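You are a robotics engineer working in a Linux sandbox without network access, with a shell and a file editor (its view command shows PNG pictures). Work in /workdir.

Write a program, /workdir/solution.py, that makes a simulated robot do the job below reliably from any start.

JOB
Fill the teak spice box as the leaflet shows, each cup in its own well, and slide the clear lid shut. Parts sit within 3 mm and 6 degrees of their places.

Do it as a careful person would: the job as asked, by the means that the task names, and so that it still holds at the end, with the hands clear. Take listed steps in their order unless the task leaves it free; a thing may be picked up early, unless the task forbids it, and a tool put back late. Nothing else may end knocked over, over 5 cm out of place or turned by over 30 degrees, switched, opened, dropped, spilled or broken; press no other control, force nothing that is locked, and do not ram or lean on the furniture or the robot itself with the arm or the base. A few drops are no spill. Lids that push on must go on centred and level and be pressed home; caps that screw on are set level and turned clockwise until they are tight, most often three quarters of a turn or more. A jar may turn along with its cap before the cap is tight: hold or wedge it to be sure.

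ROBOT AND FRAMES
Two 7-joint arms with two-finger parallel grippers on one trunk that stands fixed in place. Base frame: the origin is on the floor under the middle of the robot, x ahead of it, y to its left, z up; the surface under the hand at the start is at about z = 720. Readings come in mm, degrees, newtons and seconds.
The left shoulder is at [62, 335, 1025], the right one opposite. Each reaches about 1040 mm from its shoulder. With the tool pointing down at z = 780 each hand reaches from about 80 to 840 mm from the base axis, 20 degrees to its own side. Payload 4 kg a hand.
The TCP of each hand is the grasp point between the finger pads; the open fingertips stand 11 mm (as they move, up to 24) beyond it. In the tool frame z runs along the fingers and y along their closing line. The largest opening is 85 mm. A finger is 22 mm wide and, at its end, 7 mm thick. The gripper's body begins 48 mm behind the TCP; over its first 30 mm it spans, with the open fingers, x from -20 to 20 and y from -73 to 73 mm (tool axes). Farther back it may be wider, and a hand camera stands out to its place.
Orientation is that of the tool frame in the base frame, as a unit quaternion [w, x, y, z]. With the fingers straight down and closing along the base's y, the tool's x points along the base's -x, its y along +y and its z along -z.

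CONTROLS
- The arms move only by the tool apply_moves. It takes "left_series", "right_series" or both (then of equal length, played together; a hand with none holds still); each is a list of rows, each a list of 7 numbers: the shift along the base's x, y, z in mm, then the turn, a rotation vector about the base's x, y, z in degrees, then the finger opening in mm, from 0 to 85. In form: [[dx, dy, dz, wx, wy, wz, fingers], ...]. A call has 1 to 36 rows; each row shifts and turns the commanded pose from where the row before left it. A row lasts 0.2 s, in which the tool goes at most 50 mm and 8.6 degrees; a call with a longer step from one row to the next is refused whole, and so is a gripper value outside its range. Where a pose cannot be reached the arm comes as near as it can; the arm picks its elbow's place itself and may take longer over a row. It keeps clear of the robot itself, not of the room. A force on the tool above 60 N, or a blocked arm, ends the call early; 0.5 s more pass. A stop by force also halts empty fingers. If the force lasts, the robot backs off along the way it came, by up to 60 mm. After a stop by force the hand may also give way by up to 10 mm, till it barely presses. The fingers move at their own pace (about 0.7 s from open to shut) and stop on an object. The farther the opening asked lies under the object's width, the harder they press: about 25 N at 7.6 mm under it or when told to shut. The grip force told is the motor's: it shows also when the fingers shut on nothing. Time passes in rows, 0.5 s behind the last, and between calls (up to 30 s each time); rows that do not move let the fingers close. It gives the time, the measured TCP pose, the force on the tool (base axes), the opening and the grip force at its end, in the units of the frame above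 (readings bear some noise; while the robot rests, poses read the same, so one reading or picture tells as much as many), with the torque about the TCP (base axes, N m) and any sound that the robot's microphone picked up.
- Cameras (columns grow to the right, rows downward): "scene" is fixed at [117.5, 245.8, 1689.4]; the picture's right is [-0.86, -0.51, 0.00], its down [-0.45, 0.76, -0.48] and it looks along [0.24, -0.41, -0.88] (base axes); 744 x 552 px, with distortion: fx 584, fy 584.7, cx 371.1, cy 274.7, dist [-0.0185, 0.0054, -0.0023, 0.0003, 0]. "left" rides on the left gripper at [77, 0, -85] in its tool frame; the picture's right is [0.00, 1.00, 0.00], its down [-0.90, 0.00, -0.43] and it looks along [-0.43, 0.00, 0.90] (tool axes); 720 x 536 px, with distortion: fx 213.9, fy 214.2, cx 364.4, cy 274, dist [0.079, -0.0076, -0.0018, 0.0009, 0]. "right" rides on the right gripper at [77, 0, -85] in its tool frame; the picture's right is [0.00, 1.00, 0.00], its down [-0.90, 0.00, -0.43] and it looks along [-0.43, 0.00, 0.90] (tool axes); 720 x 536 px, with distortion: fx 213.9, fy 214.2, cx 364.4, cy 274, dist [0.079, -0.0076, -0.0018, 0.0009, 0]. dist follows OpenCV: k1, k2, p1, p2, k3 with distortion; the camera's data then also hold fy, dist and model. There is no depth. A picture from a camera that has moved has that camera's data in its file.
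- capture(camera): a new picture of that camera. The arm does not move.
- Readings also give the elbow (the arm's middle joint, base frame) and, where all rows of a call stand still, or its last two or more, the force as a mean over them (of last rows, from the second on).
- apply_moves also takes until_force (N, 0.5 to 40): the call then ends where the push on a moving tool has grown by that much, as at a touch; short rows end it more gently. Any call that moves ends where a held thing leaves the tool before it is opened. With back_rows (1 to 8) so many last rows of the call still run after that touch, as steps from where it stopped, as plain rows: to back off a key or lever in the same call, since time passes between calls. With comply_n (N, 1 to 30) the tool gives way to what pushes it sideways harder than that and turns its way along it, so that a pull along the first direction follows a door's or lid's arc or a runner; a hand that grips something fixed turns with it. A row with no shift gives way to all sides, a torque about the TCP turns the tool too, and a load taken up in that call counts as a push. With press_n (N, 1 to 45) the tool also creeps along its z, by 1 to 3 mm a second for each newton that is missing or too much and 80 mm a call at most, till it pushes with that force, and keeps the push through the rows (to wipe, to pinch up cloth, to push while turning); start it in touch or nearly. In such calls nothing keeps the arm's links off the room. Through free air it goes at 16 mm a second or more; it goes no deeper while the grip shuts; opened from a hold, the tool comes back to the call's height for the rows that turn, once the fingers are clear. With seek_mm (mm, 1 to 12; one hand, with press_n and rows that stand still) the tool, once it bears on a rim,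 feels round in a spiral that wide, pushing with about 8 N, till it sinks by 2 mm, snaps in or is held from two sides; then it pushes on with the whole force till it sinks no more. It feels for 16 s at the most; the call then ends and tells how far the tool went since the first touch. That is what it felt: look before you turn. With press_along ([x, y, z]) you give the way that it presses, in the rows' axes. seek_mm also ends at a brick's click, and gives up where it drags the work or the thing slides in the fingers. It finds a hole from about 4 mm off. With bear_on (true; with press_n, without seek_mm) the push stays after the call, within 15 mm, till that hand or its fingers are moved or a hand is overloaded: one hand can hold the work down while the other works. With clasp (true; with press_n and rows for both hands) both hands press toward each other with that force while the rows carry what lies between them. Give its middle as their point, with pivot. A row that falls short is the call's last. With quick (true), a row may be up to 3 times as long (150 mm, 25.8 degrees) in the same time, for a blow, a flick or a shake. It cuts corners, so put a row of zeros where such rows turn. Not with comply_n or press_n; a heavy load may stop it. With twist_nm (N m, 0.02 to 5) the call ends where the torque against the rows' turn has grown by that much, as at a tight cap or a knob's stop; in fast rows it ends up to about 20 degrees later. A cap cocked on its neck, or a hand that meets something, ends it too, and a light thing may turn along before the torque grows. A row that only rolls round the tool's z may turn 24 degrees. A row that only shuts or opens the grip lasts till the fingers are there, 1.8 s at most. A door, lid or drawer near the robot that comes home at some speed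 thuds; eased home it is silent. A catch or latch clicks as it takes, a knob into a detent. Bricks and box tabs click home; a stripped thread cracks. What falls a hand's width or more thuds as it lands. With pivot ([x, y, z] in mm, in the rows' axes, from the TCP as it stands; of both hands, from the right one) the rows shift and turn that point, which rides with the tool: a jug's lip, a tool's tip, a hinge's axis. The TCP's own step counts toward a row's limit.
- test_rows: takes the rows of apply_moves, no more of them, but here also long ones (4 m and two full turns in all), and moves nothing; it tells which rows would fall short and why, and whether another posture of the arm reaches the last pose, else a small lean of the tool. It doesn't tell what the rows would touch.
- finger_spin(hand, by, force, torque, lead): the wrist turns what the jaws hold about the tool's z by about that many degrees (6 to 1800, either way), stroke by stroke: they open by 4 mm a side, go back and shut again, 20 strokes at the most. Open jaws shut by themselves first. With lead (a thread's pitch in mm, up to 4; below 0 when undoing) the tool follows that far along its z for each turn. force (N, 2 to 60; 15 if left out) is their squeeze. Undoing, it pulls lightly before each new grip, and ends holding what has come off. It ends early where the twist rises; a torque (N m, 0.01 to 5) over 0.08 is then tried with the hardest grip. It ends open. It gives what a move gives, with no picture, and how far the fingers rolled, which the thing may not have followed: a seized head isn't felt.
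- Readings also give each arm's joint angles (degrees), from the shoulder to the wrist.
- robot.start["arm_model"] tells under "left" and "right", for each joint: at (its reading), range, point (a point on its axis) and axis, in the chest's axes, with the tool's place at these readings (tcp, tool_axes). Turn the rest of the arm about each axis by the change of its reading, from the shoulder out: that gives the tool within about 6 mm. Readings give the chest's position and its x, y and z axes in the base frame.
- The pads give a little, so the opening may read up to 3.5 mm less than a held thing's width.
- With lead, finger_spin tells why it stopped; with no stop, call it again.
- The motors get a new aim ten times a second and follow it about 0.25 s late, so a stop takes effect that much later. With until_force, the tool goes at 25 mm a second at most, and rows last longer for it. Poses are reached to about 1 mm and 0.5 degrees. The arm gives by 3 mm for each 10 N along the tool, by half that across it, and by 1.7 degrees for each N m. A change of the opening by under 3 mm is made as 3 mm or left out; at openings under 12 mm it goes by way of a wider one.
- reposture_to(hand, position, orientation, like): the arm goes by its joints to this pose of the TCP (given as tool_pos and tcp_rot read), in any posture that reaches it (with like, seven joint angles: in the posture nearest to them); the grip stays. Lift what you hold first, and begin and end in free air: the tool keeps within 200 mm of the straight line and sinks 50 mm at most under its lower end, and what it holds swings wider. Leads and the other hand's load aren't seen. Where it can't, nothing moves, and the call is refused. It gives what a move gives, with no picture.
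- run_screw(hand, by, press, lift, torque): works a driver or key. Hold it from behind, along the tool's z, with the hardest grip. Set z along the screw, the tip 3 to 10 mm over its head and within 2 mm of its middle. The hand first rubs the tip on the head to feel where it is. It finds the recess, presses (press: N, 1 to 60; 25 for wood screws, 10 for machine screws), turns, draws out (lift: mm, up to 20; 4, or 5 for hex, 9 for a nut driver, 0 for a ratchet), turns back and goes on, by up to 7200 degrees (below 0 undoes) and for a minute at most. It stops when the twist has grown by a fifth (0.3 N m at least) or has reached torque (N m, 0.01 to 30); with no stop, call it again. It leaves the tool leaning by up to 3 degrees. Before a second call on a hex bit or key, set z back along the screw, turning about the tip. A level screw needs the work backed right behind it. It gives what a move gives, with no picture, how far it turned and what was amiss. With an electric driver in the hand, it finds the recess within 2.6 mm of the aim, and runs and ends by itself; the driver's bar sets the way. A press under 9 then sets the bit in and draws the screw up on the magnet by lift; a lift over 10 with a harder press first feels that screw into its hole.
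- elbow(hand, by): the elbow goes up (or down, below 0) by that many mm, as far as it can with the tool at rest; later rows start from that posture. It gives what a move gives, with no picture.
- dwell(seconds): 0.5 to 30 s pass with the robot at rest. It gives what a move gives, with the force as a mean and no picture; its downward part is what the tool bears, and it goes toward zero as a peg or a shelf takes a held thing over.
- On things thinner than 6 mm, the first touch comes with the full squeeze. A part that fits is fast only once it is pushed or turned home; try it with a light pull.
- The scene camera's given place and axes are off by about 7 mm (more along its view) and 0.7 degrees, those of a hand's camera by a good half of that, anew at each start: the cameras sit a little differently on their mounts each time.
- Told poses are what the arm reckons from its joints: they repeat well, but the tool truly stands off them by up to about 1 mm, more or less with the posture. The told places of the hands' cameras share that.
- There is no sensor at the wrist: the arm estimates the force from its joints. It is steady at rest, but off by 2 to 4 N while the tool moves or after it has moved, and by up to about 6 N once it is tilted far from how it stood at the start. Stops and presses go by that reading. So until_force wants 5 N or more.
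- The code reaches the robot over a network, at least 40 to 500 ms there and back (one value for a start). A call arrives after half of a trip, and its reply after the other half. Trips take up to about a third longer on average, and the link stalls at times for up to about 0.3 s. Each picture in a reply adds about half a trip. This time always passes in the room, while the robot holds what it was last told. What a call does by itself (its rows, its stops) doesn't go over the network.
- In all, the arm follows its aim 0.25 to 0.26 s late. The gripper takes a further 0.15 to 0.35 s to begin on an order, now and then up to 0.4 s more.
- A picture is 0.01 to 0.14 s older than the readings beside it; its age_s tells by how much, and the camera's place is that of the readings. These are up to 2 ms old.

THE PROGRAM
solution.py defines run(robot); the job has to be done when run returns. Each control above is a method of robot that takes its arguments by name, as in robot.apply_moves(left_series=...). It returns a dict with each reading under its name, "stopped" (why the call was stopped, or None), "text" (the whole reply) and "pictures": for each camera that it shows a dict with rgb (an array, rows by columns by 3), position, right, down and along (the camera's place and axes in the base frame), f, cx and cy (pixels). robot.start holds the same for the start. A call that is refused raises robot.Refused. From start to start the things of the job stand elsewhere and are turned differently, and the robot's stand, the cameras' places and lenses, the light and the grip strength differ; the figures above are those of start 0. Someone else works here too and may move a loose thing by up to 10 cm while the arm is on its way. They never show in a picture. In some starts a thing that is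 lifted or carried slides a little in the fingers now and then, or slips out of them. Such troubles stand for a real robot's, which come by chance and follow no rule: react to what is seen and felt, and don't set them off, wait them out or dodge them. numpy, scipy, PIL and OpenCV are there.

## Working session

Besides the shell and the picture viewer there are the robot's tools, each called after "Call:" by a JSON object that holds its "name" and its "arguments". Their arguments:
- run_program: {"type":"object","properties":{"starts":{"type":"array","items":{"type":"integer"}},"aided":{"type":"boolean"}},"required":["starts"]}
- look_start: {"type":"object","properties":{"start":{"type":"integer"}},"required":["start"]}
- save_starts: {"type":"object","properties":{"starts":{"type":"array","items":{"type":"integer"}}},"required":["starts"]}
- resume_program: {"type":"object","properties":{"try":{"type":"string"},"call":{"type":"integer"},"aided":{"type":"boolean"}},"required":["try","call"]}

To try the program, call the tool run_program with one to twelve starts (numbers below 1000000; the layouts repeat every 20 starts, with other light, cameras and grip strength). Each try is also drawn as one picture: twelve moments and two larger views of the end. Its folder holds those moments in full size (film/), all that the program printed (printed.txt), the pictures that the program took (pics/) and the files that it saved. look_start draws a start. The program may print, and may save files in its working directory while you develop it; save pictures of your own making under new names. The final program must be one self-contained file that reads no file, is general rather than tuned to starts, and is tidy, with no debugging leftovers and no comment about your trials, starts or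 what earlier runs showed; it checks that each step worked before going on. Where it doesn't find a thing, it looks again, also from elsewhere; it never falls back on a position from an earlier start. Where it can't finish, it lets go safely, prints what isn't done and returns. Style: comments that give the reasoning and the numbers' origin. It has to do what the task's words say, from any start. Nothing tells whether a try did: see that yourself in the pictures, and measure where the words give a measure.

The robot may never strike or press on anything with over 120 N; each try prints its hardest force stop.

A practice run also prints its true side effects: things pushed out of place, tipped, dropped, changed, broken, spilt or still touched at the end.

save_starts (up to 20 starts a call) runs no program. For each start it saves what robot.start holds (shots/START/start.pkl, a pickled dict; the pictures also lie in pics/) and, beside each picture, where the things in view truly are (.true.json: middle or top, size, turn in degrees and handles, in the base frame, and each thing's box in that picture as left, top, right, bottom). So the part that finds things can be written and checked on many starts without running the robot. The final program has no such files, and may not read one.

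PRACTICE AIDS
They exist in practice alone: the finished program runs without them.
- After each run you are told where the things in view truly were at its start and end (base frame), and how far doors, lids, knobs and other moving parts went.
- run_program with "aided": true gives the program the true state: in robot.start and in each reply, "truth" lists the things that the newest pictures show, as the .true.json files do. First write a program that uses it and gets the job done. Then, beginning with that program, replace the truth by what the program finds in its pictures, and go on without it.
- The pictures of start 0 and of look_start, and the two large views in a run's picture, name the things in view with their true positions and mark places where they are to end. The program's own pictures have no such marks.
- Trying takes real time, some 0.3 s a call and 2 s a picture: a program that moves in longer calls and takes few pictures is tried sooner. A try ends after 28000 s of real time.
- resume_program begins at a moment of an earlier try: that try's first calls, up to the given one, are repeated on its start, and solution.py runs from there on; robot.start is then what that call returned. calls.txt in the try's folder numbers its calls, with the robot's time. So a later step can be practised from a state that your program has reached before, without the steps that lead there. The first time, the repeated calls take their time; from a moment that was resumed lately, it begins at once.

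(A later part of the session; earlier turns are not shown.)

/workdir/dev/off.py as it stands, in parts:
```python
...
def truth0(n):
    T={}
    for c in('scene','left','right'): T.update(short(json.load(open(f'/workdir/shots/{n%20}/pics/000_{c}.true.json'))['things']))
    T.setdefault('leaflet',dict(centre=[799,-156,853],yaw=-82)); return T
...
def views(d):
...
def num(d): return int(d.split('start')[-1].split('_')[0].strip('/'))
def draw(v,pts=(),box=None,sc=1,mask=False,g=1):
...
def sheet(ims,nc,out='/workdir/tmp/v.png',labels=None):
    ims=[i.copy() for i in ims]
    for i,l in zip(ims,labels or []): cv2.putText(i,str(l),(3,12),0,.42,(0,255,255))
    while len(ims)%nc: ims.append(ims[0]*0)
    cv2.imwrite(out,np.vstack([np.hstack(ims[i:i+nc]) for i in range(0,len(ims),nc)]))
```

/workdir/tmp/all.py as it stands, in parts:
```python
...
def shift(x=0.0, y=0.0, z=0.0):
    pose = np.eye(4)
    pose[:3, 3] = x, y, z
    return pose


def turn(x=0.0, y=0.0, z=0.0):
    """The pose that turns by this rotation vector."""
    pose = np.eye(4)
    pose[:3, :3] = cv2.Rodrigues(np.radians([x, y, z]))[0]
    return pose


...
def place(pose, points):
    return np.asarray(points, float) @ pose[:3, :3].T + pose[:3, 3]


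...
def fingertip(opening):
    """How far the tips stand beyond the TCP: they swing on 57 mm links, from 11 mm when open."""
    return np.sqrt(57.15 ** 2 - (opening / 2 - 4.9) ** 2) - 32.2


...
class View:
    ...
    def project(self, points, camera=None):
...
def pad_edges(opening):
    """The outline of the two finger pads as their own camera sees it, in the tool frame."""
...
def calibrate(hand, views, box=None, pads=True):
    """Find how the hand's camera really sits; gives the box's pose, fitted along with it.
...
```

```bash
cd /workdir; ls -la . dev runs; cat dev/p1_core.py
```

```text
.:
total 48
drwxr-xr-x  8 agent agent  4096 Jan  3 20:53 .
drwxr-xr-x 22 root  root   4096 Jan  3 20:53 ..
drwxr-xr-x  2 agent agent  4096 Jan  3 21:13 dev
drwxr-xr-x  2 agent agent  4096 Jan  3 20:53 pics
drwxr-xr-x 13 agent agent  4096 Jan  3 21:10 runs
drwxr-xr-x 22 agent agent  4096 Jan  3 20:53 shots
-rw-r--r--  1 agent agent 15933 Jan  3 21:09 solution.py
drwxr-xr-x  3 agent agent  4096 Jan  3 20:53 start0
drwxr-xr-x  2 agent agent  4096 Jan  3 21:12 tmp

dev:
total 104
drwxr-xr-x 2 agent agent  4096 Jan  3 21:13 .
drwxr-xr-x 8 agent agent  4096 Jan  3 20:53 ..
-rw-r--r-- 1 agent agent  1499 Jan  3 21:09 c1.py
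-rw-r--r-- 1 agent agent   650 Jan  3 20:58 crop.py
-rw-r--r-- 1 agent agent   605 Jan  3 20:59 m1.py
-rw-r--r-- 1 agent agent  3435 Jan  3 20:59 m2.py
-rw-r--r-- 1 agent agent   982 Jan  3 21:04 m3.py
-rw-r--r-- 1 agent agent  2709 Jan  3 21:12 off.py
-rw-r--r-- 1 agent agent  8555 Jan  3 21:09 p1_core.py
-rw-r--r-- 1 agent agent 10262 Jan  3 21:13 p2_vision.py
-rw-r--r-- 1 agent agent  5167 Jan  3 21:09 p3_hand.py
-rw-r--r-- 1 agent agent   712 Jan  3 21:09 rec.py
-rw-r--r-- 1 agent agent  1158 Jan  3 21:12 t1.py
-rw-r--r-- 1 agent agent  1233 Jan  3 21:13 t2.py
-rw-r--r-- 1 agent agent   653 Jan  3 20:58 view.py
-rw-r--r-- 1 agent agent  1886 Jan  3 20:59 vis0.py
-rw-r--r-- 1 agent agent  1196 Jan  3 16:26 x1.py
-rw-r--r-- 1 agent agent  2219 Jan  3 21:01 x2.py
-rw-r--r-- 1 agent agent   739 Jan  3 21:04 x3.py
-rw-r--r-- 1 agent agent  1586 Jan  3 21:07 x4.py
-rw-r--r-- 1 agent agent  2257 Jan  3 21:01 xlib.py

runs:
total 52
drwxr-xr-x 13 agent agent 4096 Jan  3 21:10 .
drwxr-xr-x  8 agent agent 4096 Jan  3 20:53 ..
drwxr-xr-x  2 agent agent 4096 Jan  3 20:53 002_start0
drwxr-xr-x  3 agent agent 4096 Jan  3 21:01 003_start11
drwxr-xr-x  4 agent agent 4096 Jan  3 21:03 004_start0
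drwxr-xr-x  4 agent agent 4096 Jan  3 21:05 005_start11
drwxr-xr-x  4 agent agent 4096 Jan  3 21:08 006_start11
drwxr-xr-x  4 agent agent 4096 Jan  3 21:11 007_start23
drwxr-xr-x  4 agent agent 4096 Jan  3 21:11 007_start26
drwxr-xr-x  4 agent agent 4096 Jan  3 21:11 007_start29
drwxr-xr-x  4 agent agent 4096 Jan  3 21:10 007_start32
drwxr-xr-x  4 agent agent 4096 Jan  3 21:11 007_start36
drwxr-xr-x  4 agent agent 4096 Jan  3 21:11 007_start38
"""Fill the teak spice box as the leaflet shows and slide its clear lid shut.

The hand cameras find everything by fitting edge models to their pictures. Each cup is looked
at, picked up, measured again in the fingers and set into its well, in the leaflet's order.
Where the lid has no room to run in, the box is turned for it and turned back afterwards.

Units are mm, degrees and newtons. A pose is a 4 x 4 matrix, in the base frame unless it is
said to be in another. The sizes of the things were measured in close-up pictures.
"""
import itertools

import cv2
import numpy as np
from numpy.linalg import inv, norm
from scipy.ndimage import maximum_filter
from scipy.optimize import least_squares, linear_sum_assignment
from scipy.spatial.transform import Rotation

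# ---------------------------------------------------------------------------- the things

TABLE_Z = 720.0

# The board: origin in the middle of its top; the two sticks for the lid lie on its +x half.
BOARD_X, BOARD_Y, BOARD_THICK = 410.0, 110.0, 8.6

# The box: origin in the middle of its underside, +x toward the end where the lid runs in.
BOX_X, BOX_Y, BOX_TOP, WALL = 141.0, 77.0, 60.0, 10.0
FLOOR_Z, TRAY_Z, WELL_R = 8.0, 20.0, 22.7
SHELF_Z = 48.0    # the lid slides at this height, between two fences ...
FENCE_Y = 72.0
LIP_END = 111.0   # ... and from here on under two lips, 6 mm above the shelf.

# The leaflet shows the lid's end at the right. Its steps 2 to 5 fill the back row from left to
# right and then the front row; this is their order, with each well's place in the box.
WELLS = {"turmeric": (-96, 32), "mustard": (-32, 32), "chilli": (32, 32), "urad": (96, 32),
         "fennel": (-96, -32), "lentil": (-32, -32), "cumin": (32, -32), "coriander": (96, -32)}

# A cup: origin in the middle of its rim, +z out of its mouth.
CUP_R, CUP_HIGH = 22.0, 36.0

# The lid: origin in the middle of its underside, x along its length. The knob is in its middle.
LID_X, LID_Y, LID_THICK = 135.5, 71.0, 4.0
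KNOB_X, KNOB_Y, KNOB_TOP = 9.0, 16.0, 24.0
LID_SHUT = LID_X - (BOX_X - WALL)  # the lid's x in the box when it meets the far wall


class Setback(Exception):
    """A step did not work; the caller looks again and tries anew."""


# ---------------------------------------------------------------------------- poses

UP = np.array([0.0, 0.0, 1.0])


def shift(x=0.0, y=0.0, z=0.0):
    pose = np.eye(4)
    pose[:3, 3] = x, y, z
    return pose


def turn(x=0.0, y=0.0, z=0.0):
    """The pose that turns by this rotation vector."""
    pose = np.eye(4)
    pose[:3, :3] = cv2.Rodrigues(np.radians([x, y, z]))[0]
    return pose


POINTING_DOWN = turn(y=180)


def place(pose, points):
    return np.asarray(points, float) @ pose[:3, :3].T + pose[:3, 3]


def nudged(pose, by):
    """The pose shifted by by[:3] and turned by by[3:], both in its own axes."""
    return pose @ shift(*by[:3]) @ turn(*by[3:])


def turn_between(a, b):
    return Rotation.from_matrix(b[:3, :3] @ a[:3, :3].T).as_rotvec(degrees=True)


def apart(a, b):
    return norm(a[:3, 3] - b[:3, 3])


def angle(u, v):
    return np.degrees(np.arctan2(norm(np.cross(u, v)), np.dot(u, v)))


def wrapped(degrees, period=360.0):
    return (degrees + period / 2) % period - period / 2


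def heading(vector):
    return np.degrees(np.arctan2(vector[1], vector[0]))


def yaw_of(pose):
    return heading(pose[:3, 0])


def lean_to(axis):
    """The shortest rotation vector that takes the vertical to this axis."""
    about = np.radians(heading(axis) + 90)
    return angle(UP, axis) * np.array([np.cos(about), np.sin(about), 0.0])


def tool_pose(position, yaw, pitch=0.0):
    """Fingers down, the camera looking toward yaw, the fingers swung that way by pitch."""
    return shift(*position) @ turn(z=yaw) @ turn(y=-pitch) @ POINTING_DOWN


# ---------------------------------------------------------------------------- the gripper's shape

def fingertip(opening):
    """How far the tips stand beyond the TCP: they swing on 57 mm links, from 11 mm when open."""
    return np.sqrt(57.15 ** 2 - (opening / 2 - 4.9) ** 2) - 32.2


def prism(outline, half_x):
    """Points about 6 mm apart round a (y, z) outline, at both faces and halfway between."""
    corners = np.array(outline, float)
    rim = np.vstack([np.linspace(a, b, int(norm(b - a) / 6) + 1, endpoint=False)
                     for a, b in zip(corners, np.roll(corners, -1, 0))])
    return np.vstack([np.insert(rim, 0, x, axis=1) for x in (-half_x, 0, half_x)])


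def gripper_parts(opening):
    """The convex parts of the gripper, each as points in the tool frame."""
    y, z = opening / 2, fingertip(opening)
    finger = [
        prism([(y, z), (y + 7, z), (y + 7, z - 38), (y, z - 38)], 11),                  # pad
        prism([(y + 7, z - 6), (y + 14, z - 7), (y + 14, z - 42), (y + 7, z - 42)], 7.5),  # its back
        prism([(y + 2, z - 39), (y + 15, z - 39), (y + 33, z - 46), (y + 30, z - 56),
               (y + 2, z - 52)], 13.5),                                                 # knuckle
        prism([(y + 34, z - 48), (73, -92), (56, -92), (y + 20, z - 52)], 13.5),        # outer link
        prism([(y + 1, z - 42), (y + 8, z - 38), (y + 15, z - 46), (20, -82), (5, -76)], 19.5)]
    palm = prism([(-20, -46), (20, -46), (38, -70), (38, -140), (-38, -140), (-38, -70)], 20)
    return finger + [part * [1, -1, 1] for part in finger] + [palm]


# ---------------------------------------------------------------------------- pictures

class View:
    """A picture from a hand's camera, with where the camera and the tool stood."""

    def __init__(self, picture, hand):
        self.hand, self.tool, self.opening = hand, hand.pose, hand.opening
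        self.rgb = picture["rgb"]
        self.focal = np.array([picture["f"], picture.get("fy", picture["f"])])
        self.middle = np.array([picture["cx"], picture["cy"]])
        self.dist = np.array(picture.get("dist", np.zeros(5)), float)
        self.told = shift(*picture["position"])
        axes = np.column_stack([picture[name] for name in ("right", "down", "along")])
        self.told[:3, :3] = Rotation.from_matrix(axes).as_matrix()
        # In the logarithm an edge is as strong in shade as in light; the 25 keeps the grain
        # of the darkest parts from counting as edges.
        self.tone = cv2.GaussianBlur(np.log(self.rgb.astype(np.float32) + 25), (0, 0), 0.7)
        self.remount()

    def remount(self):
        """Take over the hand's camera calibration and mask what the gripper hides."""
        self.camera = nudged(self.told, self.hand.mount_error)
        hidden = np.zeros(self.rgb.shape[:2], np.uint8)
        for part in gripper_parts(self.opening):
            pixels = self.project(place(self.tool, part)).astype(np.int32)
            cv2.fillConvexPoly(hidden, cv2.convexHull(pixels), 1)
        hidden[[0, -1]] = hidden[:, [0, -1]] = 1
        self.clear = 1 - cv2.dilate(hidden, np.ones((7, 7), np.uint8))

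    @property
    def eye(self):
        return self.camera[:3, 3]

    def project(self, points, camera=None):
        local = place(inv(self.camera if camera is None else camera), points)
        depth = np.maximum(local[..., 2], 1.0)
        x, y = local[..., 0] / depth, local[..., 1] / depth
        k1, k2, p1, p2, k3 = self.dist
        r2 = np.minimum(x * x + y * y, 6.0)  # past the picture's corners the polynomial folds back
        gain = 1 + r2 * (k1 + r2 * (k2 + r2 * k3))
        bent = np.stack([x * gain + 2 * p1 * x * y + p2 * (r2 + 2 * x * x),
                         y * gain + 2 * p2 * x * y + p1 * (r2 + 2 * y * y)], -1)
        return np.clip(bent * self.focal + self.middle, -3000, 3000)

    def across(self, points, tangents):
        """The pixels of these edge points and the edges' normals in the picture."""
        pixels = self.project(points)
        along = self.project(points + 0.5 * tangents) - pixels
        along /= norm(along, axis=-1, keepdims=True) + 1e-9
        return pixels, along[..., ::-1] * [1, -1]

    def shows(self, pixels):
        return sample(self.clear, pixels, cv2.INTER_NEAREST) > 0


def sample(image, pixels, how=cv2.INTER_LINEAR):
    """The image's values at an array of pixels of any shape."""
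    flat = pixels.reshape(-1, 2).astype(np.float32)
    rows = np.resize(flat, (len(flat) // 1024 + 1, 1024, 2))  # remap wants a map of modest sides
    values = cv2.remap(image, rows, None, how, borderMode=cv2.BORDER_REPLICATE)
    channels = image.shape[2:]
    return values.reshape(-1, *channels)[:len(flat)].reshape(pixels.shape[:-1] + channels)
```

```bash
cd /workdir; cat dev/p2_vision.py; cat dev/p3_hand.py
```

```text
# ---------------------------------------------------------------------------- edge models
# A model is an array with a row for each edge point: its place, the edge's direction, and the
# direction toward the darker side (zero where glare or the background may turn that round).

def line(start, end, spacing=8.0, dark=(0, 0, 0)):
    start, end = np.array(start, float), np.array(end, float)
    count = max(int(norm(end - start) / spacing), 2)
    share = (np.arange(count)[:, None] + 0.5) / count
    along = (end - start) / norm(end - start)
    return np.hstack([start + share * (end - start), np.tile([*along, *dark], (count, 1))])


def circle(x, y, z, radius, count):
    at = np.arange(count) * 2 * np.pi / count
    out = np.column_stack([np.cos(at), np.sin(at), 0 * at])
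    return np.hstack([[x, y, z] + radius * out, np.cross(UP, out), 0 * out])


def rectangle(x, y, z, spacing=8.0, dark_outward=0):
    return np.vstack([edge for s in (-1, 1) for edge in (
        line((-x, s * y, z), (x, s * y, z), spacing, (0, s * dark_outward, 0)),
        line((s * x, -y, z), (s * x, y, z), spacing, (s * dark_outward, 0, 0)))])


def across_box(x, z, spacing=8.0):
    return line((x, WALL - BOX_Y, z), (x, BOX_Y - WALL, z), spacing)


# What looks the same from both ends of the box, and what tells the ends apart.
BOX_PLAIN = np.vstack(
    [circle(x, y, TRAY_Z, WELL_R, 24) for x, y in WELLS.values()]
    + [rectangle(BOX_X - WALL, BOX_Y - WALL, TRAY_Z)]
    + [line((-BOX_X, y, BOX_TOP), (BOX_X, y, BOX_TOP), 6) for y in (-BOX_Y, BOX_Y)])
BOX_ENDS = np.vstack([across_box(-BOX_X, BOX_TOP, 4), across_box(WALL - BOX_X, BOX_TOP),
                      across_box(BOX_X, SHELF_Z, 4), across_box(BOX_X - WALL, SHELF_Z)])
BOX_EDGES = np.vstack([BOX_PLAIN, BOX_ENDS])
BOX_BLOCKS = np.array([  # low and high corners of the tray and the four walls
    [(-BOX_X, -BOX_Y, 0), (BOX_X, BOX_Y, TRAY_Z)],
    [(-BOX_X, -BOX_Y, 0), (WALL - BOX_X, BOX_Y, BOX_TOP)],
    [(BOX_X - WALL, -BOX_Y, 0), (BOX_X, BOX_Y, SHELF_Z)],
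    [(-BOX_X, -BOX_Y, 0), (BOX_X, WALL - BOX_Y, BOX_TOP)],
    [(-BOX_X, BOX_Y - WALL, 0), (BOX_X, BOX_Y, BOX_TOP)]])

BOARD_EDGES = rectangle(BOARD_X - 3, BOARD_Y - 3, 0, 12)  # halfway across its thin wooden border


def pad_edges(opening):
    """The outline of the two finger pads as their own camera sees it, in the tool frame."""
    y, z = opening / 2, fingertip(opening)
    return np.vstack([edge for s in (-1, 1) for edge in (
        line((-11, s * y, z - 28), (-11, s * y, z - 2), 2, (0, s, 0)),
        line((-9, s * y, z), (9, s * y, z), 1.5, (0, s, 0)),
        line((11, s * (y + 1), z), (11, s * (y + 6), z), 0.7, (0, 0, -1)))])


# ---------------------------------------------------------------------------- finding and fitting

def edge_field(views, xs, ys, z):
    """Edges as seen on the level z, as cos and sin of twice their direction.

    Each view's edges count for 1 at the most. Only what really lies at that height falls on
    the same place in all the views and adds up.
    """
    grid = np.stack([*np.meshgrid(xs, ys), np.full((len(ys), len(xs)), z)], -1)
    field, count = np.zeros((2, *grid.shape[:2]), np.float32), 0.5
    for view in views:
        pixels = view.project(grid)
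        steep = norm(grid[..., :2] - view.eye[:2], axis=-1) < 1.8 * (view.eye[2] - z)
        seen = cv2.erode((view.shows(pixels) & steep).astype(np.uint8), np.ones((3, 3), np.uint8))
        gy, gx = np.gradient(sample(view.tone, pixels), axis=(0, 1))
        xx, yy, xy = (gx * gx).sum(-1), (gy * gy).sum(-1), (gx * gy).sum(-1)
        field += np.stack([yy - xx, -2 * xy]) * seen / (xx + yy + 0.08 ** 2)
        count = count + seen
    return [cv2.GaussianBlur((part / count).astype(np.float32), (0, 0), 0.7) for part in field]


def sweep(views, model, z, area, cell, yaws):
    """Try the level model at every place of the area (x from, x to, y from, y to) and yaw.

    Gives the grid's xs and ys, and for each place the best score and its yaw.
    """
    pad = int(norm(model[:, :2], axis=1).max() / cell) + 2
    xs, ys = (np.arange(low - pad * cell, high + pad * cell, cell)
              for low, high in (area[:2], area[2:]))
    layers = [(model[model[:, 2] == level], edge_field(views, xs, ys, z + level))
              for level in np.unique(model[:, 2])]
    best, best_yaw = np.full((2, len(ys), len(xs)), -1.0)
    for yaw in yaws:
        score = 0
        for edges, field in layers:
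            ix, iy, _ = (np.rint(place(turn(z=yaw), edges[:, :3]) / cell).astype(int) + pad).T
            twice = 2 * (np.arctan2(edges[:, 4], edges[:, 3]) + np.radians(yaw))
            for part, weights in zip(field, (np.cos(twice), np.sin(twice))):
                kernel = np.zeros((2 * pad + 1, 2 * pad + 1), np.float32)
                np.add.at(kernel, (iy, ix), weights / len(model))
                score = score + cv2.filter2D(part, -1, kernel, borderType=cv2.BORDER_CONSTANT)
        best_yaw[score > best] = yaw
        best = np.maximum(best, score)
    return xs[pad:-pad], ys[pad:-pad], best[pad:-pad, pad:-pad], best_yaw[pad:-pad, pad:-pad]


def find(views, model, z, area, cell, yaws):
    """The best pose of the sweep, and its score."""
    xs, ys, score, yaw = sweep(views, model, z, area, cell, yaws)
    iy, ix = np.unravel_index(score.argmax(), score.shape)
    return shift(xs[ix], ys[iy], z) @ turn(z=yaw[iy, ix]), score[iy, ix]


def around(pose, reach):
    x, y = pose[:2, 3]
    return x - reach, x + reach, y - reach, y + reach


def behind_blocks(points, eye, blocks):
    """Which points a block hides from the eye; all in one frame."""
    toward = eye - points + 1e-9
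    hidden = np.zeros(len(points), bool)
    for low, high in blocks:
        a, b = (low + 0.5 - points) / toward, (high - 0.5 - points) / toward
        hidden |= np.maximum(np.minimum(a, b).max(1), 0) < np.maximum(a, b).min(1)
    return hidden


class Match:
    """Where a view shows the edges of a model, sought within some pixels of where they should be."""

    def __init__(self, view, model, pose, reach, blocks=()):
        points = place(pose, model[:, :3])
        pixels, normals = view.across(points, model[:, 3:6] @ pose[:3, :3].T)
        darker = view.project(points + 0.5 * model[:, 6:] @ pose[:3, :3].T) - pixels
        sense = -np.sign((darker * normals).sum(1))[:, None]
        offsets = np.arange(-reach - 1, reach + 1.1, 0.5)
        profile = sample(view.tone, pixels[:, None] + offsets[:, None] * normals[:, None],
                         cv2.INTER_CUBIC)
        rise, offsets = profile[:, 2:] - profile[:, :-2], offsets[2:-2]
        strength = np.where(sense == 0, norm(rise, axis=2), sense * rise.sum(2) / np.sqrt(3))
        before, here, after = strength[:, :-2], strength[:, 1:-1], strength[:, 2:]
        # The strongest peak wins, with a bias toward the near ones; 0.03 is above the grain.
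        merit = ((here > before) & (here >= after) & (here > 0.03)) * here
        pick = np.arange(len(model)), (merit * np.exp(-(offsets / reach) ** 2)).argmax(1)
        bend = np.minimum(before[pick] - 2 * here[pick] + after[pick], -1e-6)
        offset = offsets[pick[1]] + np.clip(0.5 * (before[pick] - after[pick]) / bend, -1, 1) * 0.5
        in_sight = np.ones(len(model), bool)
        if blocks is not None:  # None is for the gripper itself, which nothing hides
            eye = place(inv(pose), view.eye)
            in_sight = view.shows(pixels) & ~behind_blocks(model[:, :3], eye, blocks)
        keep = in_sight & (merit[pick] > 0)
        self.view, self.points, self.normals = view, model[keep, :3], normals[keep]
        self.pixels = (pixels + offset[:, None] * normals)[keep]
        self.in_sight, self.close = in_sight.sum(), (keep & (abs(offset) < 0.8)).sum()

    def misfit(self, pose, camera=None):
        pixels = self.view.project(place(pose, self.points), camera)
        return ((pixels - self.pixels) * self.normals).sum(1)


def support(views, model, pose, blocks=()):
    """The share of the model's edges in sight that the views show in their places."""
    matches = [Match(view, model, pose, 3, blocks) for view in views]
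    return sum(m.close for m in matches) / (sum(m.in_sight for m in matches) + 10)


def solve(misfits, spread):
    """Robust least squares from zero; spread is how far each unknown is expected to go."""
    def residuals(x):
        off = np.concatenate(misfits(x * spread)) / 0.6  # Cauchy's loss: a pixel off counts little
        return np.concatenate([np.sign(off) * np.sqrt(np.log1p(off * off)), x])

    spread = np.array(spread, float)
    return least_squares(residuals, np.zeros(len(spread)), max_nfev=30).x * spread


LEVEL = (10, 10, 1, 0, 0, 5)  # the spread of a thing that stands flat on a known surface


def fit(views, model, pose, spread=LEVEL, blocks=(), reaches=(6, 4, 3, 2, 2)):
    """Pull the model's pose onto the edges in the views."""
    for reach in reaches:
        matches = [Match(view, model, pose, reach, blocks) for view in views]
        pose = nudged(pose, solve(lambda x: [m.misfit(nudged(pose, x)) for m in matches], spread))
    return pose


def calibrate(hand, views, box=None, pads=True):
    """Find how the hand's camera really sits; gives the box's pose, fitted along with it.

    The finger pads alone fix the camera's place, which is off by up to 12 mm (30 pixels).
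    The box, level and seen from several sides, then fixes its axes.
    """
    rough = box is None
    spread = [5] * 3 + [0.1 if rough else 1] * 3 + [10, 10, 3, 0, 0, 5]
    for reach in (32, 24, 12, 6, 3) if rough else (6, 4, 3, 2, 2):
        fingers = [Match(v, pad_edges(v.opening), v.tool, reach, None) for v in views if pads]
        walls = [] if rough else [Match(v, BOX_PLAIN, box, reach, BOX_BLOCKS) for v in views]

        def misfits(x):
            error = hand.mount_error + x[:6]
            return ([m.misfit(m.view.tool, nudged(m.view.told, error)) for m in fingers]
                    + [m.misfit(nudged(box, x[6:]), nudged(m.view.told, error)) for m in walls])

        change = solve(misfits, spread)
        hand.mount_error = hand.mount_error + change[:6]
        box = None if rough else nudged(box, change[6:])
        for view in views:
            view.remount()
    return box


# ---------------------------------------------------------------------------- the hands

WIDE_OPEN = 85.0
# mm a row (0.2 s): empty, with a load, and next to things
BRISK, LADEN, GENTLE = 45.0, 25.0, 5.0
TOUCH = 6.0  # N; the force reading wanders by up to 4 N while the tool moves


class Hand:
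    """One arm: its readings, the pose it was last told to take, and its camera."""

    def __init__(self, robot, side, readings):
        self.robot, self.side, self.readings = robot, side, readings
        arm = robot.start["arm_model"][side]
        joints = np.array(arm["point"])
        self.shoulder = joints[1] + robot.start["chest position"]
        self.wrist_back = norm(joints[5] - arm["tcp"])
        # 20 mm short of the stretched arm leaves the elbow bent by 27 degrees.
        self.span = norm(joints[3] - joints[1]) + norm(joints[5] - joints[3]) - 20
        self.roll_sense = -np.sign(np.dot(arm["axis"][6], arm["tool_axes"][2]))
        self.aim, self.grip = self.pose, WIDE_OPEN
        self.mount_error = np.zeros(6)

    @property
    def pose(self):
        w, x, y, z = self.readings[self.side + "_tcp_rot"]
        pose = shift(*self.readings[self.side + "_tool_pos"])
        pose[:3, :3] = Rotation.from_quat([x, y, z, w]).as_matrix()
        return pose

    @property
    def opening(self):
        return self.readings[self.side + "_opening"]

    @property
    def force(self):
        return np.array(self.readings[self.side + "_ft_force"])

    def look(self):
        return View(self.robot.capture(camera=self.side)["pictures"][self.side], self)

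    def wrist(self, pose):
        """From the shoulder to the wrist."""
        return pose[:3, 3] - self.wrist_back * pose[:3, 2] - self.shoulder

    def winding(self, pose):
        """The tool's yaw from the arm's own direction; the last joint's stops are at 0 and 360."""
        upright = turn(*-lean_to(-pose[:3, 2])) @ pose @ POINTING_DOWN
        return (yaw_of(upright) - heading(self.wrist(pose))) % 360

    def wound(self, position, winding, pitch=0.0):
        return tool_pose(position, heading(np.asarray(position) - self.shoulder) + winding, pitch)

    def reaches(self, pose):
        # Nearer than 290 mm to the shoulder's axis the hand would crowd its own arm.
        wrist = self.wrist(pose)
        nearest = min(norm(wrist[:2]), norm(pose[:2, 3] - self.shoulder[:2]))
        return (290 < norm(wrist) < self.span and nearest > 200
                and 30 <= self.winding(pose) <= 330)

    def course(self, start, goal, step):
        """Poses from start to goal, one for each row, never across the last joint's stops."""
        def state(pose, winding):
            lean = lean_to(-pose[:3, 2])
            return np.array([*pose[:3, 3], *lean[:2], heading(self.wrist(pose)) + winding])

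        first, last = self.winding(start), self.winding(goal)
        if not 29 < first < 331:
            # Close to the stops only the joint's reading tells on which side of them it is.
            joint = 180 + self.roll_sense * self.readings[self.side + "_joint angles"][6]
            first = joint + wrapped(first - joint)
        if abs(first + wrapped(last - first) - 180) < 205:  # the elbow makes up for a little
            last = first + wrapped(last - first)
        a, b = state(start, first), state(goal, last)
        rows = int(max(norm(b[:3] - a[:3]) / step, norm(b[3:] - a[3:]) / 7.0)) + 1
        return [shift(*s[:3]) @ turn(*s[3:5]) @ turn(z=s[5]) @ POINTING_DOWN
                for s in np.linspace(a, b, rows + 1)[1:]]

    def play(self, poses, **options):
        """Run through the poses; gives the reason if the robot stopped short."""
        for first in range(0, len(poses), 36):
            rows = []
            for pose in poses[first:first + 36]:
                row = [*(pose[:3, 3] - self.aim[:3, 3]), *turn_between(self.aim, pose), self.grip]
                rows.append([float(number) for number in row])
                self.aim = pose
            try:
                reply = self.robot.apply_moves(**{self.side + "_series": rows}, **options)
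            except self.robot.Refused as refusal:
                self.aim = self.pose
                raise Setback(f"a move was refused: {refusal}") from refusal
            self.readings.update(reply)
            if reply["stopped"]:
                self.aim = self.pose  # after a stop, rows count from where the tool got to
                return reply["stopped"]
        return None

    def move(self, goal, step=BRISK):
        """Go through free air; anything but arriving is a setback."""
        stopped = self.play(self.course(self.aim, goal, step))
        if stopped or apart(self.pose, goal) > 6 or norm(turn_between(self.pose, goal)) > 4:
            self.aim = self.pose
            raise Setback(f"the {self.side} hand did not arrive: {stopped or 'it fell short'}")

    def feel(self, goal, force=TOUCH):
        """Go slowly and stop at a touch; tells whether there was one."""
        return self.play(self.course(self.aim, goal, GENTLE), until_force=force) is not None

        self.grip = opening
        self.play([self.aim])
```

```bash
cd /workdir; cat dev/off.py; cat dev/rec.py; cat dev/c1.py; cat dev/t1.py; cat dev/t2.py
```

```text
import pickle,glob,json,os,sys,time
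import numpy as np, cv2
np.set_printoptions(suppress=True,precision=2,linewidth=170)
src=''.join(open(f).read() for f in sorted(glob.glob('/workdir/dev/p[0-9]_*.py')))
open('/workdir/tmp/all.py','w').write(src)
exec(compile(src,'/workdir/tmp/all.py','exec'))
def unpack(o):
    o=dict(o)
    if o.get('pictures'): o['pictures']={c:{**p,'rgb':cv2.imdecode(p['rgb'],1)} for c,p in o['pictures'].items()}
    return o
def rec(d):
    log=[]
    for i in range(len(glob.glob(d+'/rec*.pkl'))): log+=pickle.load(open(f'{d}/rec{i}.pkl','rb'))
    return log
def short(tr): return {t['name'].split()[0] if 'cup' in t['name'] else t['name'].split()[-1]:t for t in tr}
def truth0(n):
    T={}
    for c in('scene','left','right'): T.update(short(json.load(open(f'/workdir/shots/{n%20}/pics/000_{c}.true.json'))['things']))
    T.setdefault('leaflet',dict(centre=[799,-156,853],yaw=-82)); return T
class Fake: pass
def views(d):
    log=rec(d); r=Fake(); r.start=unpack(log[0][2]); rd=dict(r.start); H={s:Hand(r,s,rd) for s in('left','right')}
    V=[View(r.start['pictures'][s],H[s]) for s in H]
    for v in V: v.truth=short(r.start.get('truth',[])); v.call=0
    for i,(n,k,o) in enumerate(log[1:],1):
        if n=='capture':
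            v=View(unpack(o)['pictures'][k['camera']],H[k['camera']]); v.truth=short(o.get('truth',[])); v.call=i; V.append(v)
        else: rd.update(o)
    return V,H
def shot(n):
    r=Fake(); r.start=pickle.load(open(f'/workdir/shots/{n}/start.pkl','rb')); rd=dict(r.start); H={s:Hand(r,s,rd) for s in('left','right')}
    return [View(r.start['pictures'][s],H[s]) for s in H],H
def num(d): return int(d.split('start')[-1].split('_')[0].strip('/'))
def draw(v,pts=(),box=None,sc=1,mask=False,g=1):
    im=((v.rgb[...,::-1]/255.)**g*255).astype(np.uint8).copy(); x0=y0=0
    if mask: im[cv2.morphologyEx(v.clear,cv2.MORPH_GRADIENT,np.ones((2,2),np.uint8))>0]=(0,255,0)
    if box is not None:
        x0,y0,w,h=[int(b) for b in box]; im=cv2.warpAffine(im,np.float32([[1,0,-x0],[0,1,-y0]]),(w,h))
    im=cv2.resize(im,None,fx=sc,fy=sc,interpolation=cv2.INTER_CUBIC if sc>1 else cv2.INTER_AREA)
    for P,c in zip(pts,[(0,255,0),(255,0,255),(255,255,0),(0,255,255),(255,0,0)]*9):
        for u in (v.project(P).reshape(-1,2)-[x0,y0]+.5)*sc-.5: cv2.circle(im,(int(round(u[0])),int(round(u[1]))),1,c,-1)
    return np.ascontiguousarray(im[::-1,::-1])
def sheet(ims,nc,out='/workdir/tmp/v.png',labels=None):
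    ims=[i.copy() for i in ims]
    for i,l in zip(ims,labels or []): cv2.putText(i,str(l),(3,12),0,.42,(0,255,255))
    while len(ims)%nc: ims.append(ims[0]*0)
    cv2.imwrite(out,np.vstack([np.hstack(ims[i:i+nc]) for i in range(0,len(ims),nc)]))


_run = run
class _Rec:
    def __init__(s, r):
        s.r = r; s.start = r.start; s.Refused = r.Refused; s.log = [('start', {}, s.pack(r.start))]
    def pack(s, out):
        out = dict(out)
        if out.get('pictures'):
            out['pictures'] = {c: {**p, 'rgb': cv2.imencode('.png', p['rgb'])[1]} for c, p in out['pictures'].items()}
        return out
    def __getattr__(s, name):
        def f(**k):
            out = getattr(s.r, name)(**k); s.log.append((name, k, s.pack(out))); return out
        return f
def run(robot):
    import pickle
    r = _Rec(robot)
    try: _run(r)
    finally:
        for i in range(0, len(r.log), 100): pickle.dump(r.log[i:i+100], open(f'rec{i//100}.pkl', 'wb'))
def run(robot):
    rd=dict(robot.start); L,R=Hand(robot,'left',rd),Hand(robot,'right',rd)
    T={t['name'].split()[0] if 'cup' in t['name'] else t['name'].split()[-1]:t for t in robot.start['truth']}
    b=np.array(T['box']['centre']); l=np.array(T['lid']['centre'])
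    R.move(R.wound([430,-470,1000],300,-10)); R.look()
    L.move(L.wound([430,150,1000],45,-10)); L.look()
    L.move(L.wound([430,b[1]+200,930],45,-10)); L.look()
    L.move(L.wound([300,430,1000],45))
    R.move(R.wound([430,b[1]+250,950],270,-10)); R.look()
    R.move(R.wound([b[0],b[1],910],200,-20)); R.look()
    R.move(R.wound([b[0],b[1],900],110,0)); R.look()
    for z in(110,45):
        P=[tool_pose([l[0],l[1],765+z],T['lid']['yaw']+s) for s in(-90,90)]
        R.grip=44.; R.move(min(P,key=lambda p:abs(R.winding(p)-180))); R.look()
    R.move(shift(z=60)@R.aim)
    rng=np.random.default_rng(int(b[0]))
    todo=sorted(WELLS,key=lambda s:-T[s]['tilt']-rng.random()-(s in('cumin','mustard','urad','coriander'))*.6)[:5]
    for H in(R,L):
        H.grip=58.; w=rng.uniform(40,110) if H is L else rng.uniform(230,320)
        for s in list(todo):
            c=np.array(T[s]['centre'])+[0,0,18]
            if not H.reaches(H.wound(c+[0,0,114],w)): continue
            todo.remove(s)
            H.move(H.wound(c+[0,0,114],w)); H.look()
            H.move(H.wound(c+[0,0,44],w)); H.look()
            H.move(H.wound(c+[0,0,114],w)); print('cup',s,H.side)
        H.move(H.wound([300,-480 if H is R else 430,1000],w))
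from off import *
for d in sorted(glob.glob('../runs/007_*')):
    V,H=views(d); T=truth0(num(d)); t=time.time()
    for s in H:
        calibrate(H[s],[v for v in V[:8] if v.hand is H[s]]); print(d,s,'rough',H[s].mount_error)
    t1=time.time()
    box,sc=find(V[:8],BOX_PLAIN,728.6,(280,620,-480,100),3,np.arange(0,180,2.))
    print('  find',box[:3,3],yaw_of(box),sc,T['box']['centre'],T['box']['yaw'],round(t1-t,1),round(time.time()-t1,1))
    for s in('right','left'):
        b=calibrate(H[s],[v for v in V[:8] if v.hand is H[s]],box); print('  pads+box',s,H[s].mount_error,b[:3,3],round(yaw_of(b),2))
        if s=='right':
            vs=[v for v in V if v.hand is H[s]]
            b=calibrate(H[s],vs,b,False); print('  box only',s,H[s].mount_error,b[:3,3],round(yaw_of(b),2),'ends',[round(support(V[6:8],BOX_ENDS,b@turn(z=a),BOX_BLOCKS),2) for a in(0,180)])
            for v in (V[2],V[10]):
                m=Match(v,pad_edges(v.opening),v.tool,4,None); r=m.misfit(v.tool); P=m.points
                print('     pad res',v.opening,np.array([np.median(r[(np.sign(P[:,1])==s)&k]) for s in(-1,1) for k in(P[:,0]==-11,abs(P[:,0])<11,P[:,0]==11)]))
from off import *
for d in sorted(glob.glob('../runs/007_*')):
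    V,H=views(d); T=truth0(num(d))
    for s in ('right','left'):
        vs=[v for v in V if v.hand is H[s]]
        if len(vs)<5: continue
        calibrate(H[s],vs[:1]); H[s].mount_error[1]+=1.5
        b=shift(*T['box']['centre'][:2],728.6)@turn(z=T['box']['yaw'])
        for k in range(2): b=calibrate(H[s],vs,b,False)
        print(d[-7:],s,'box only',H[s].mount_error,b[:3,3],round(yaw_of(b),2),T['box']['centre'],'sup',round(support(vs,BOX_PLAIN,b,BOX_BLOCKS),2))
        for op in(85,58):
            R=[];
            for v in vs:
                if abs(v.opening-op)<2:
                    m=Match(v,pad_edges(v.opening),v.tool,7,None); r=m.misfit(v.tool); P=m.points
                    # residual in mm along x (long edge), z (tip edges)
                    D=np.where((P[:,0]==-11)[:,None],[1,0,0],np.where((P[:,0]==11)[:,None],[0,0,1],np.c_[0*r,np.sign(P[:,1]),0*r]))
                    m.points=P+D; R.append(np.c_[P,-r/(m.misfit(v.tool)-r)])
            R=np.vstack(R); P=R
            print('     pad mm (long:x, tipside:y, tip:z)',op,np.array([np.median(R[(np.sign(P[:,1])==s)&k,3]) for s in(-1,1) for k in(P[:,0]==-11,abs(P[:,0])<11,P[:,0]==11)]))
```

```bash
cd /workdir/dev; cat > t3.py <<'E'
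from off import *
ims=[]
for d in sorted(glob.glob('../runs/007_*'))[:3]:
    V,H=views(d); T=truth0(num(d))
    s='right'
    vs=[v for v in V if v.hand is H[s]]
    calibrate(H[s],vs[:1]); H[s].mount_error[1]+=1.5
    b=shift(*T['box']['centre'][:2],728.6)@turn(z=T['box']['yaw'])
    for k in range(2): b=calibrate(H[s],vs,b,False)
    print(H[s].mount_error)
    for v in (V[2],V[10]):
      for sg in(-1,1):
        y,z=v.opening/2,fingertip(v.opening)
        P=place(v.tool,pad_edges(v.opening)[:,:3]); c=v.project(place(v.tool,[0,sg*(y+2),z-8]))
        ims.append(draw(v,[P],(c[0]-30,c[1]-35,60,70),6,g=.6))
sheet(ims,4)
E
python3 t3.py
```

```text
[ 1.81 -1.13  2.25  0.23  0.33  0.09]
[-1.03  2.38 -2.61  0.52 -0.09  0.31]
[ 3.66  0.73 -4.6  -0.14  0.08 -0.14]
```

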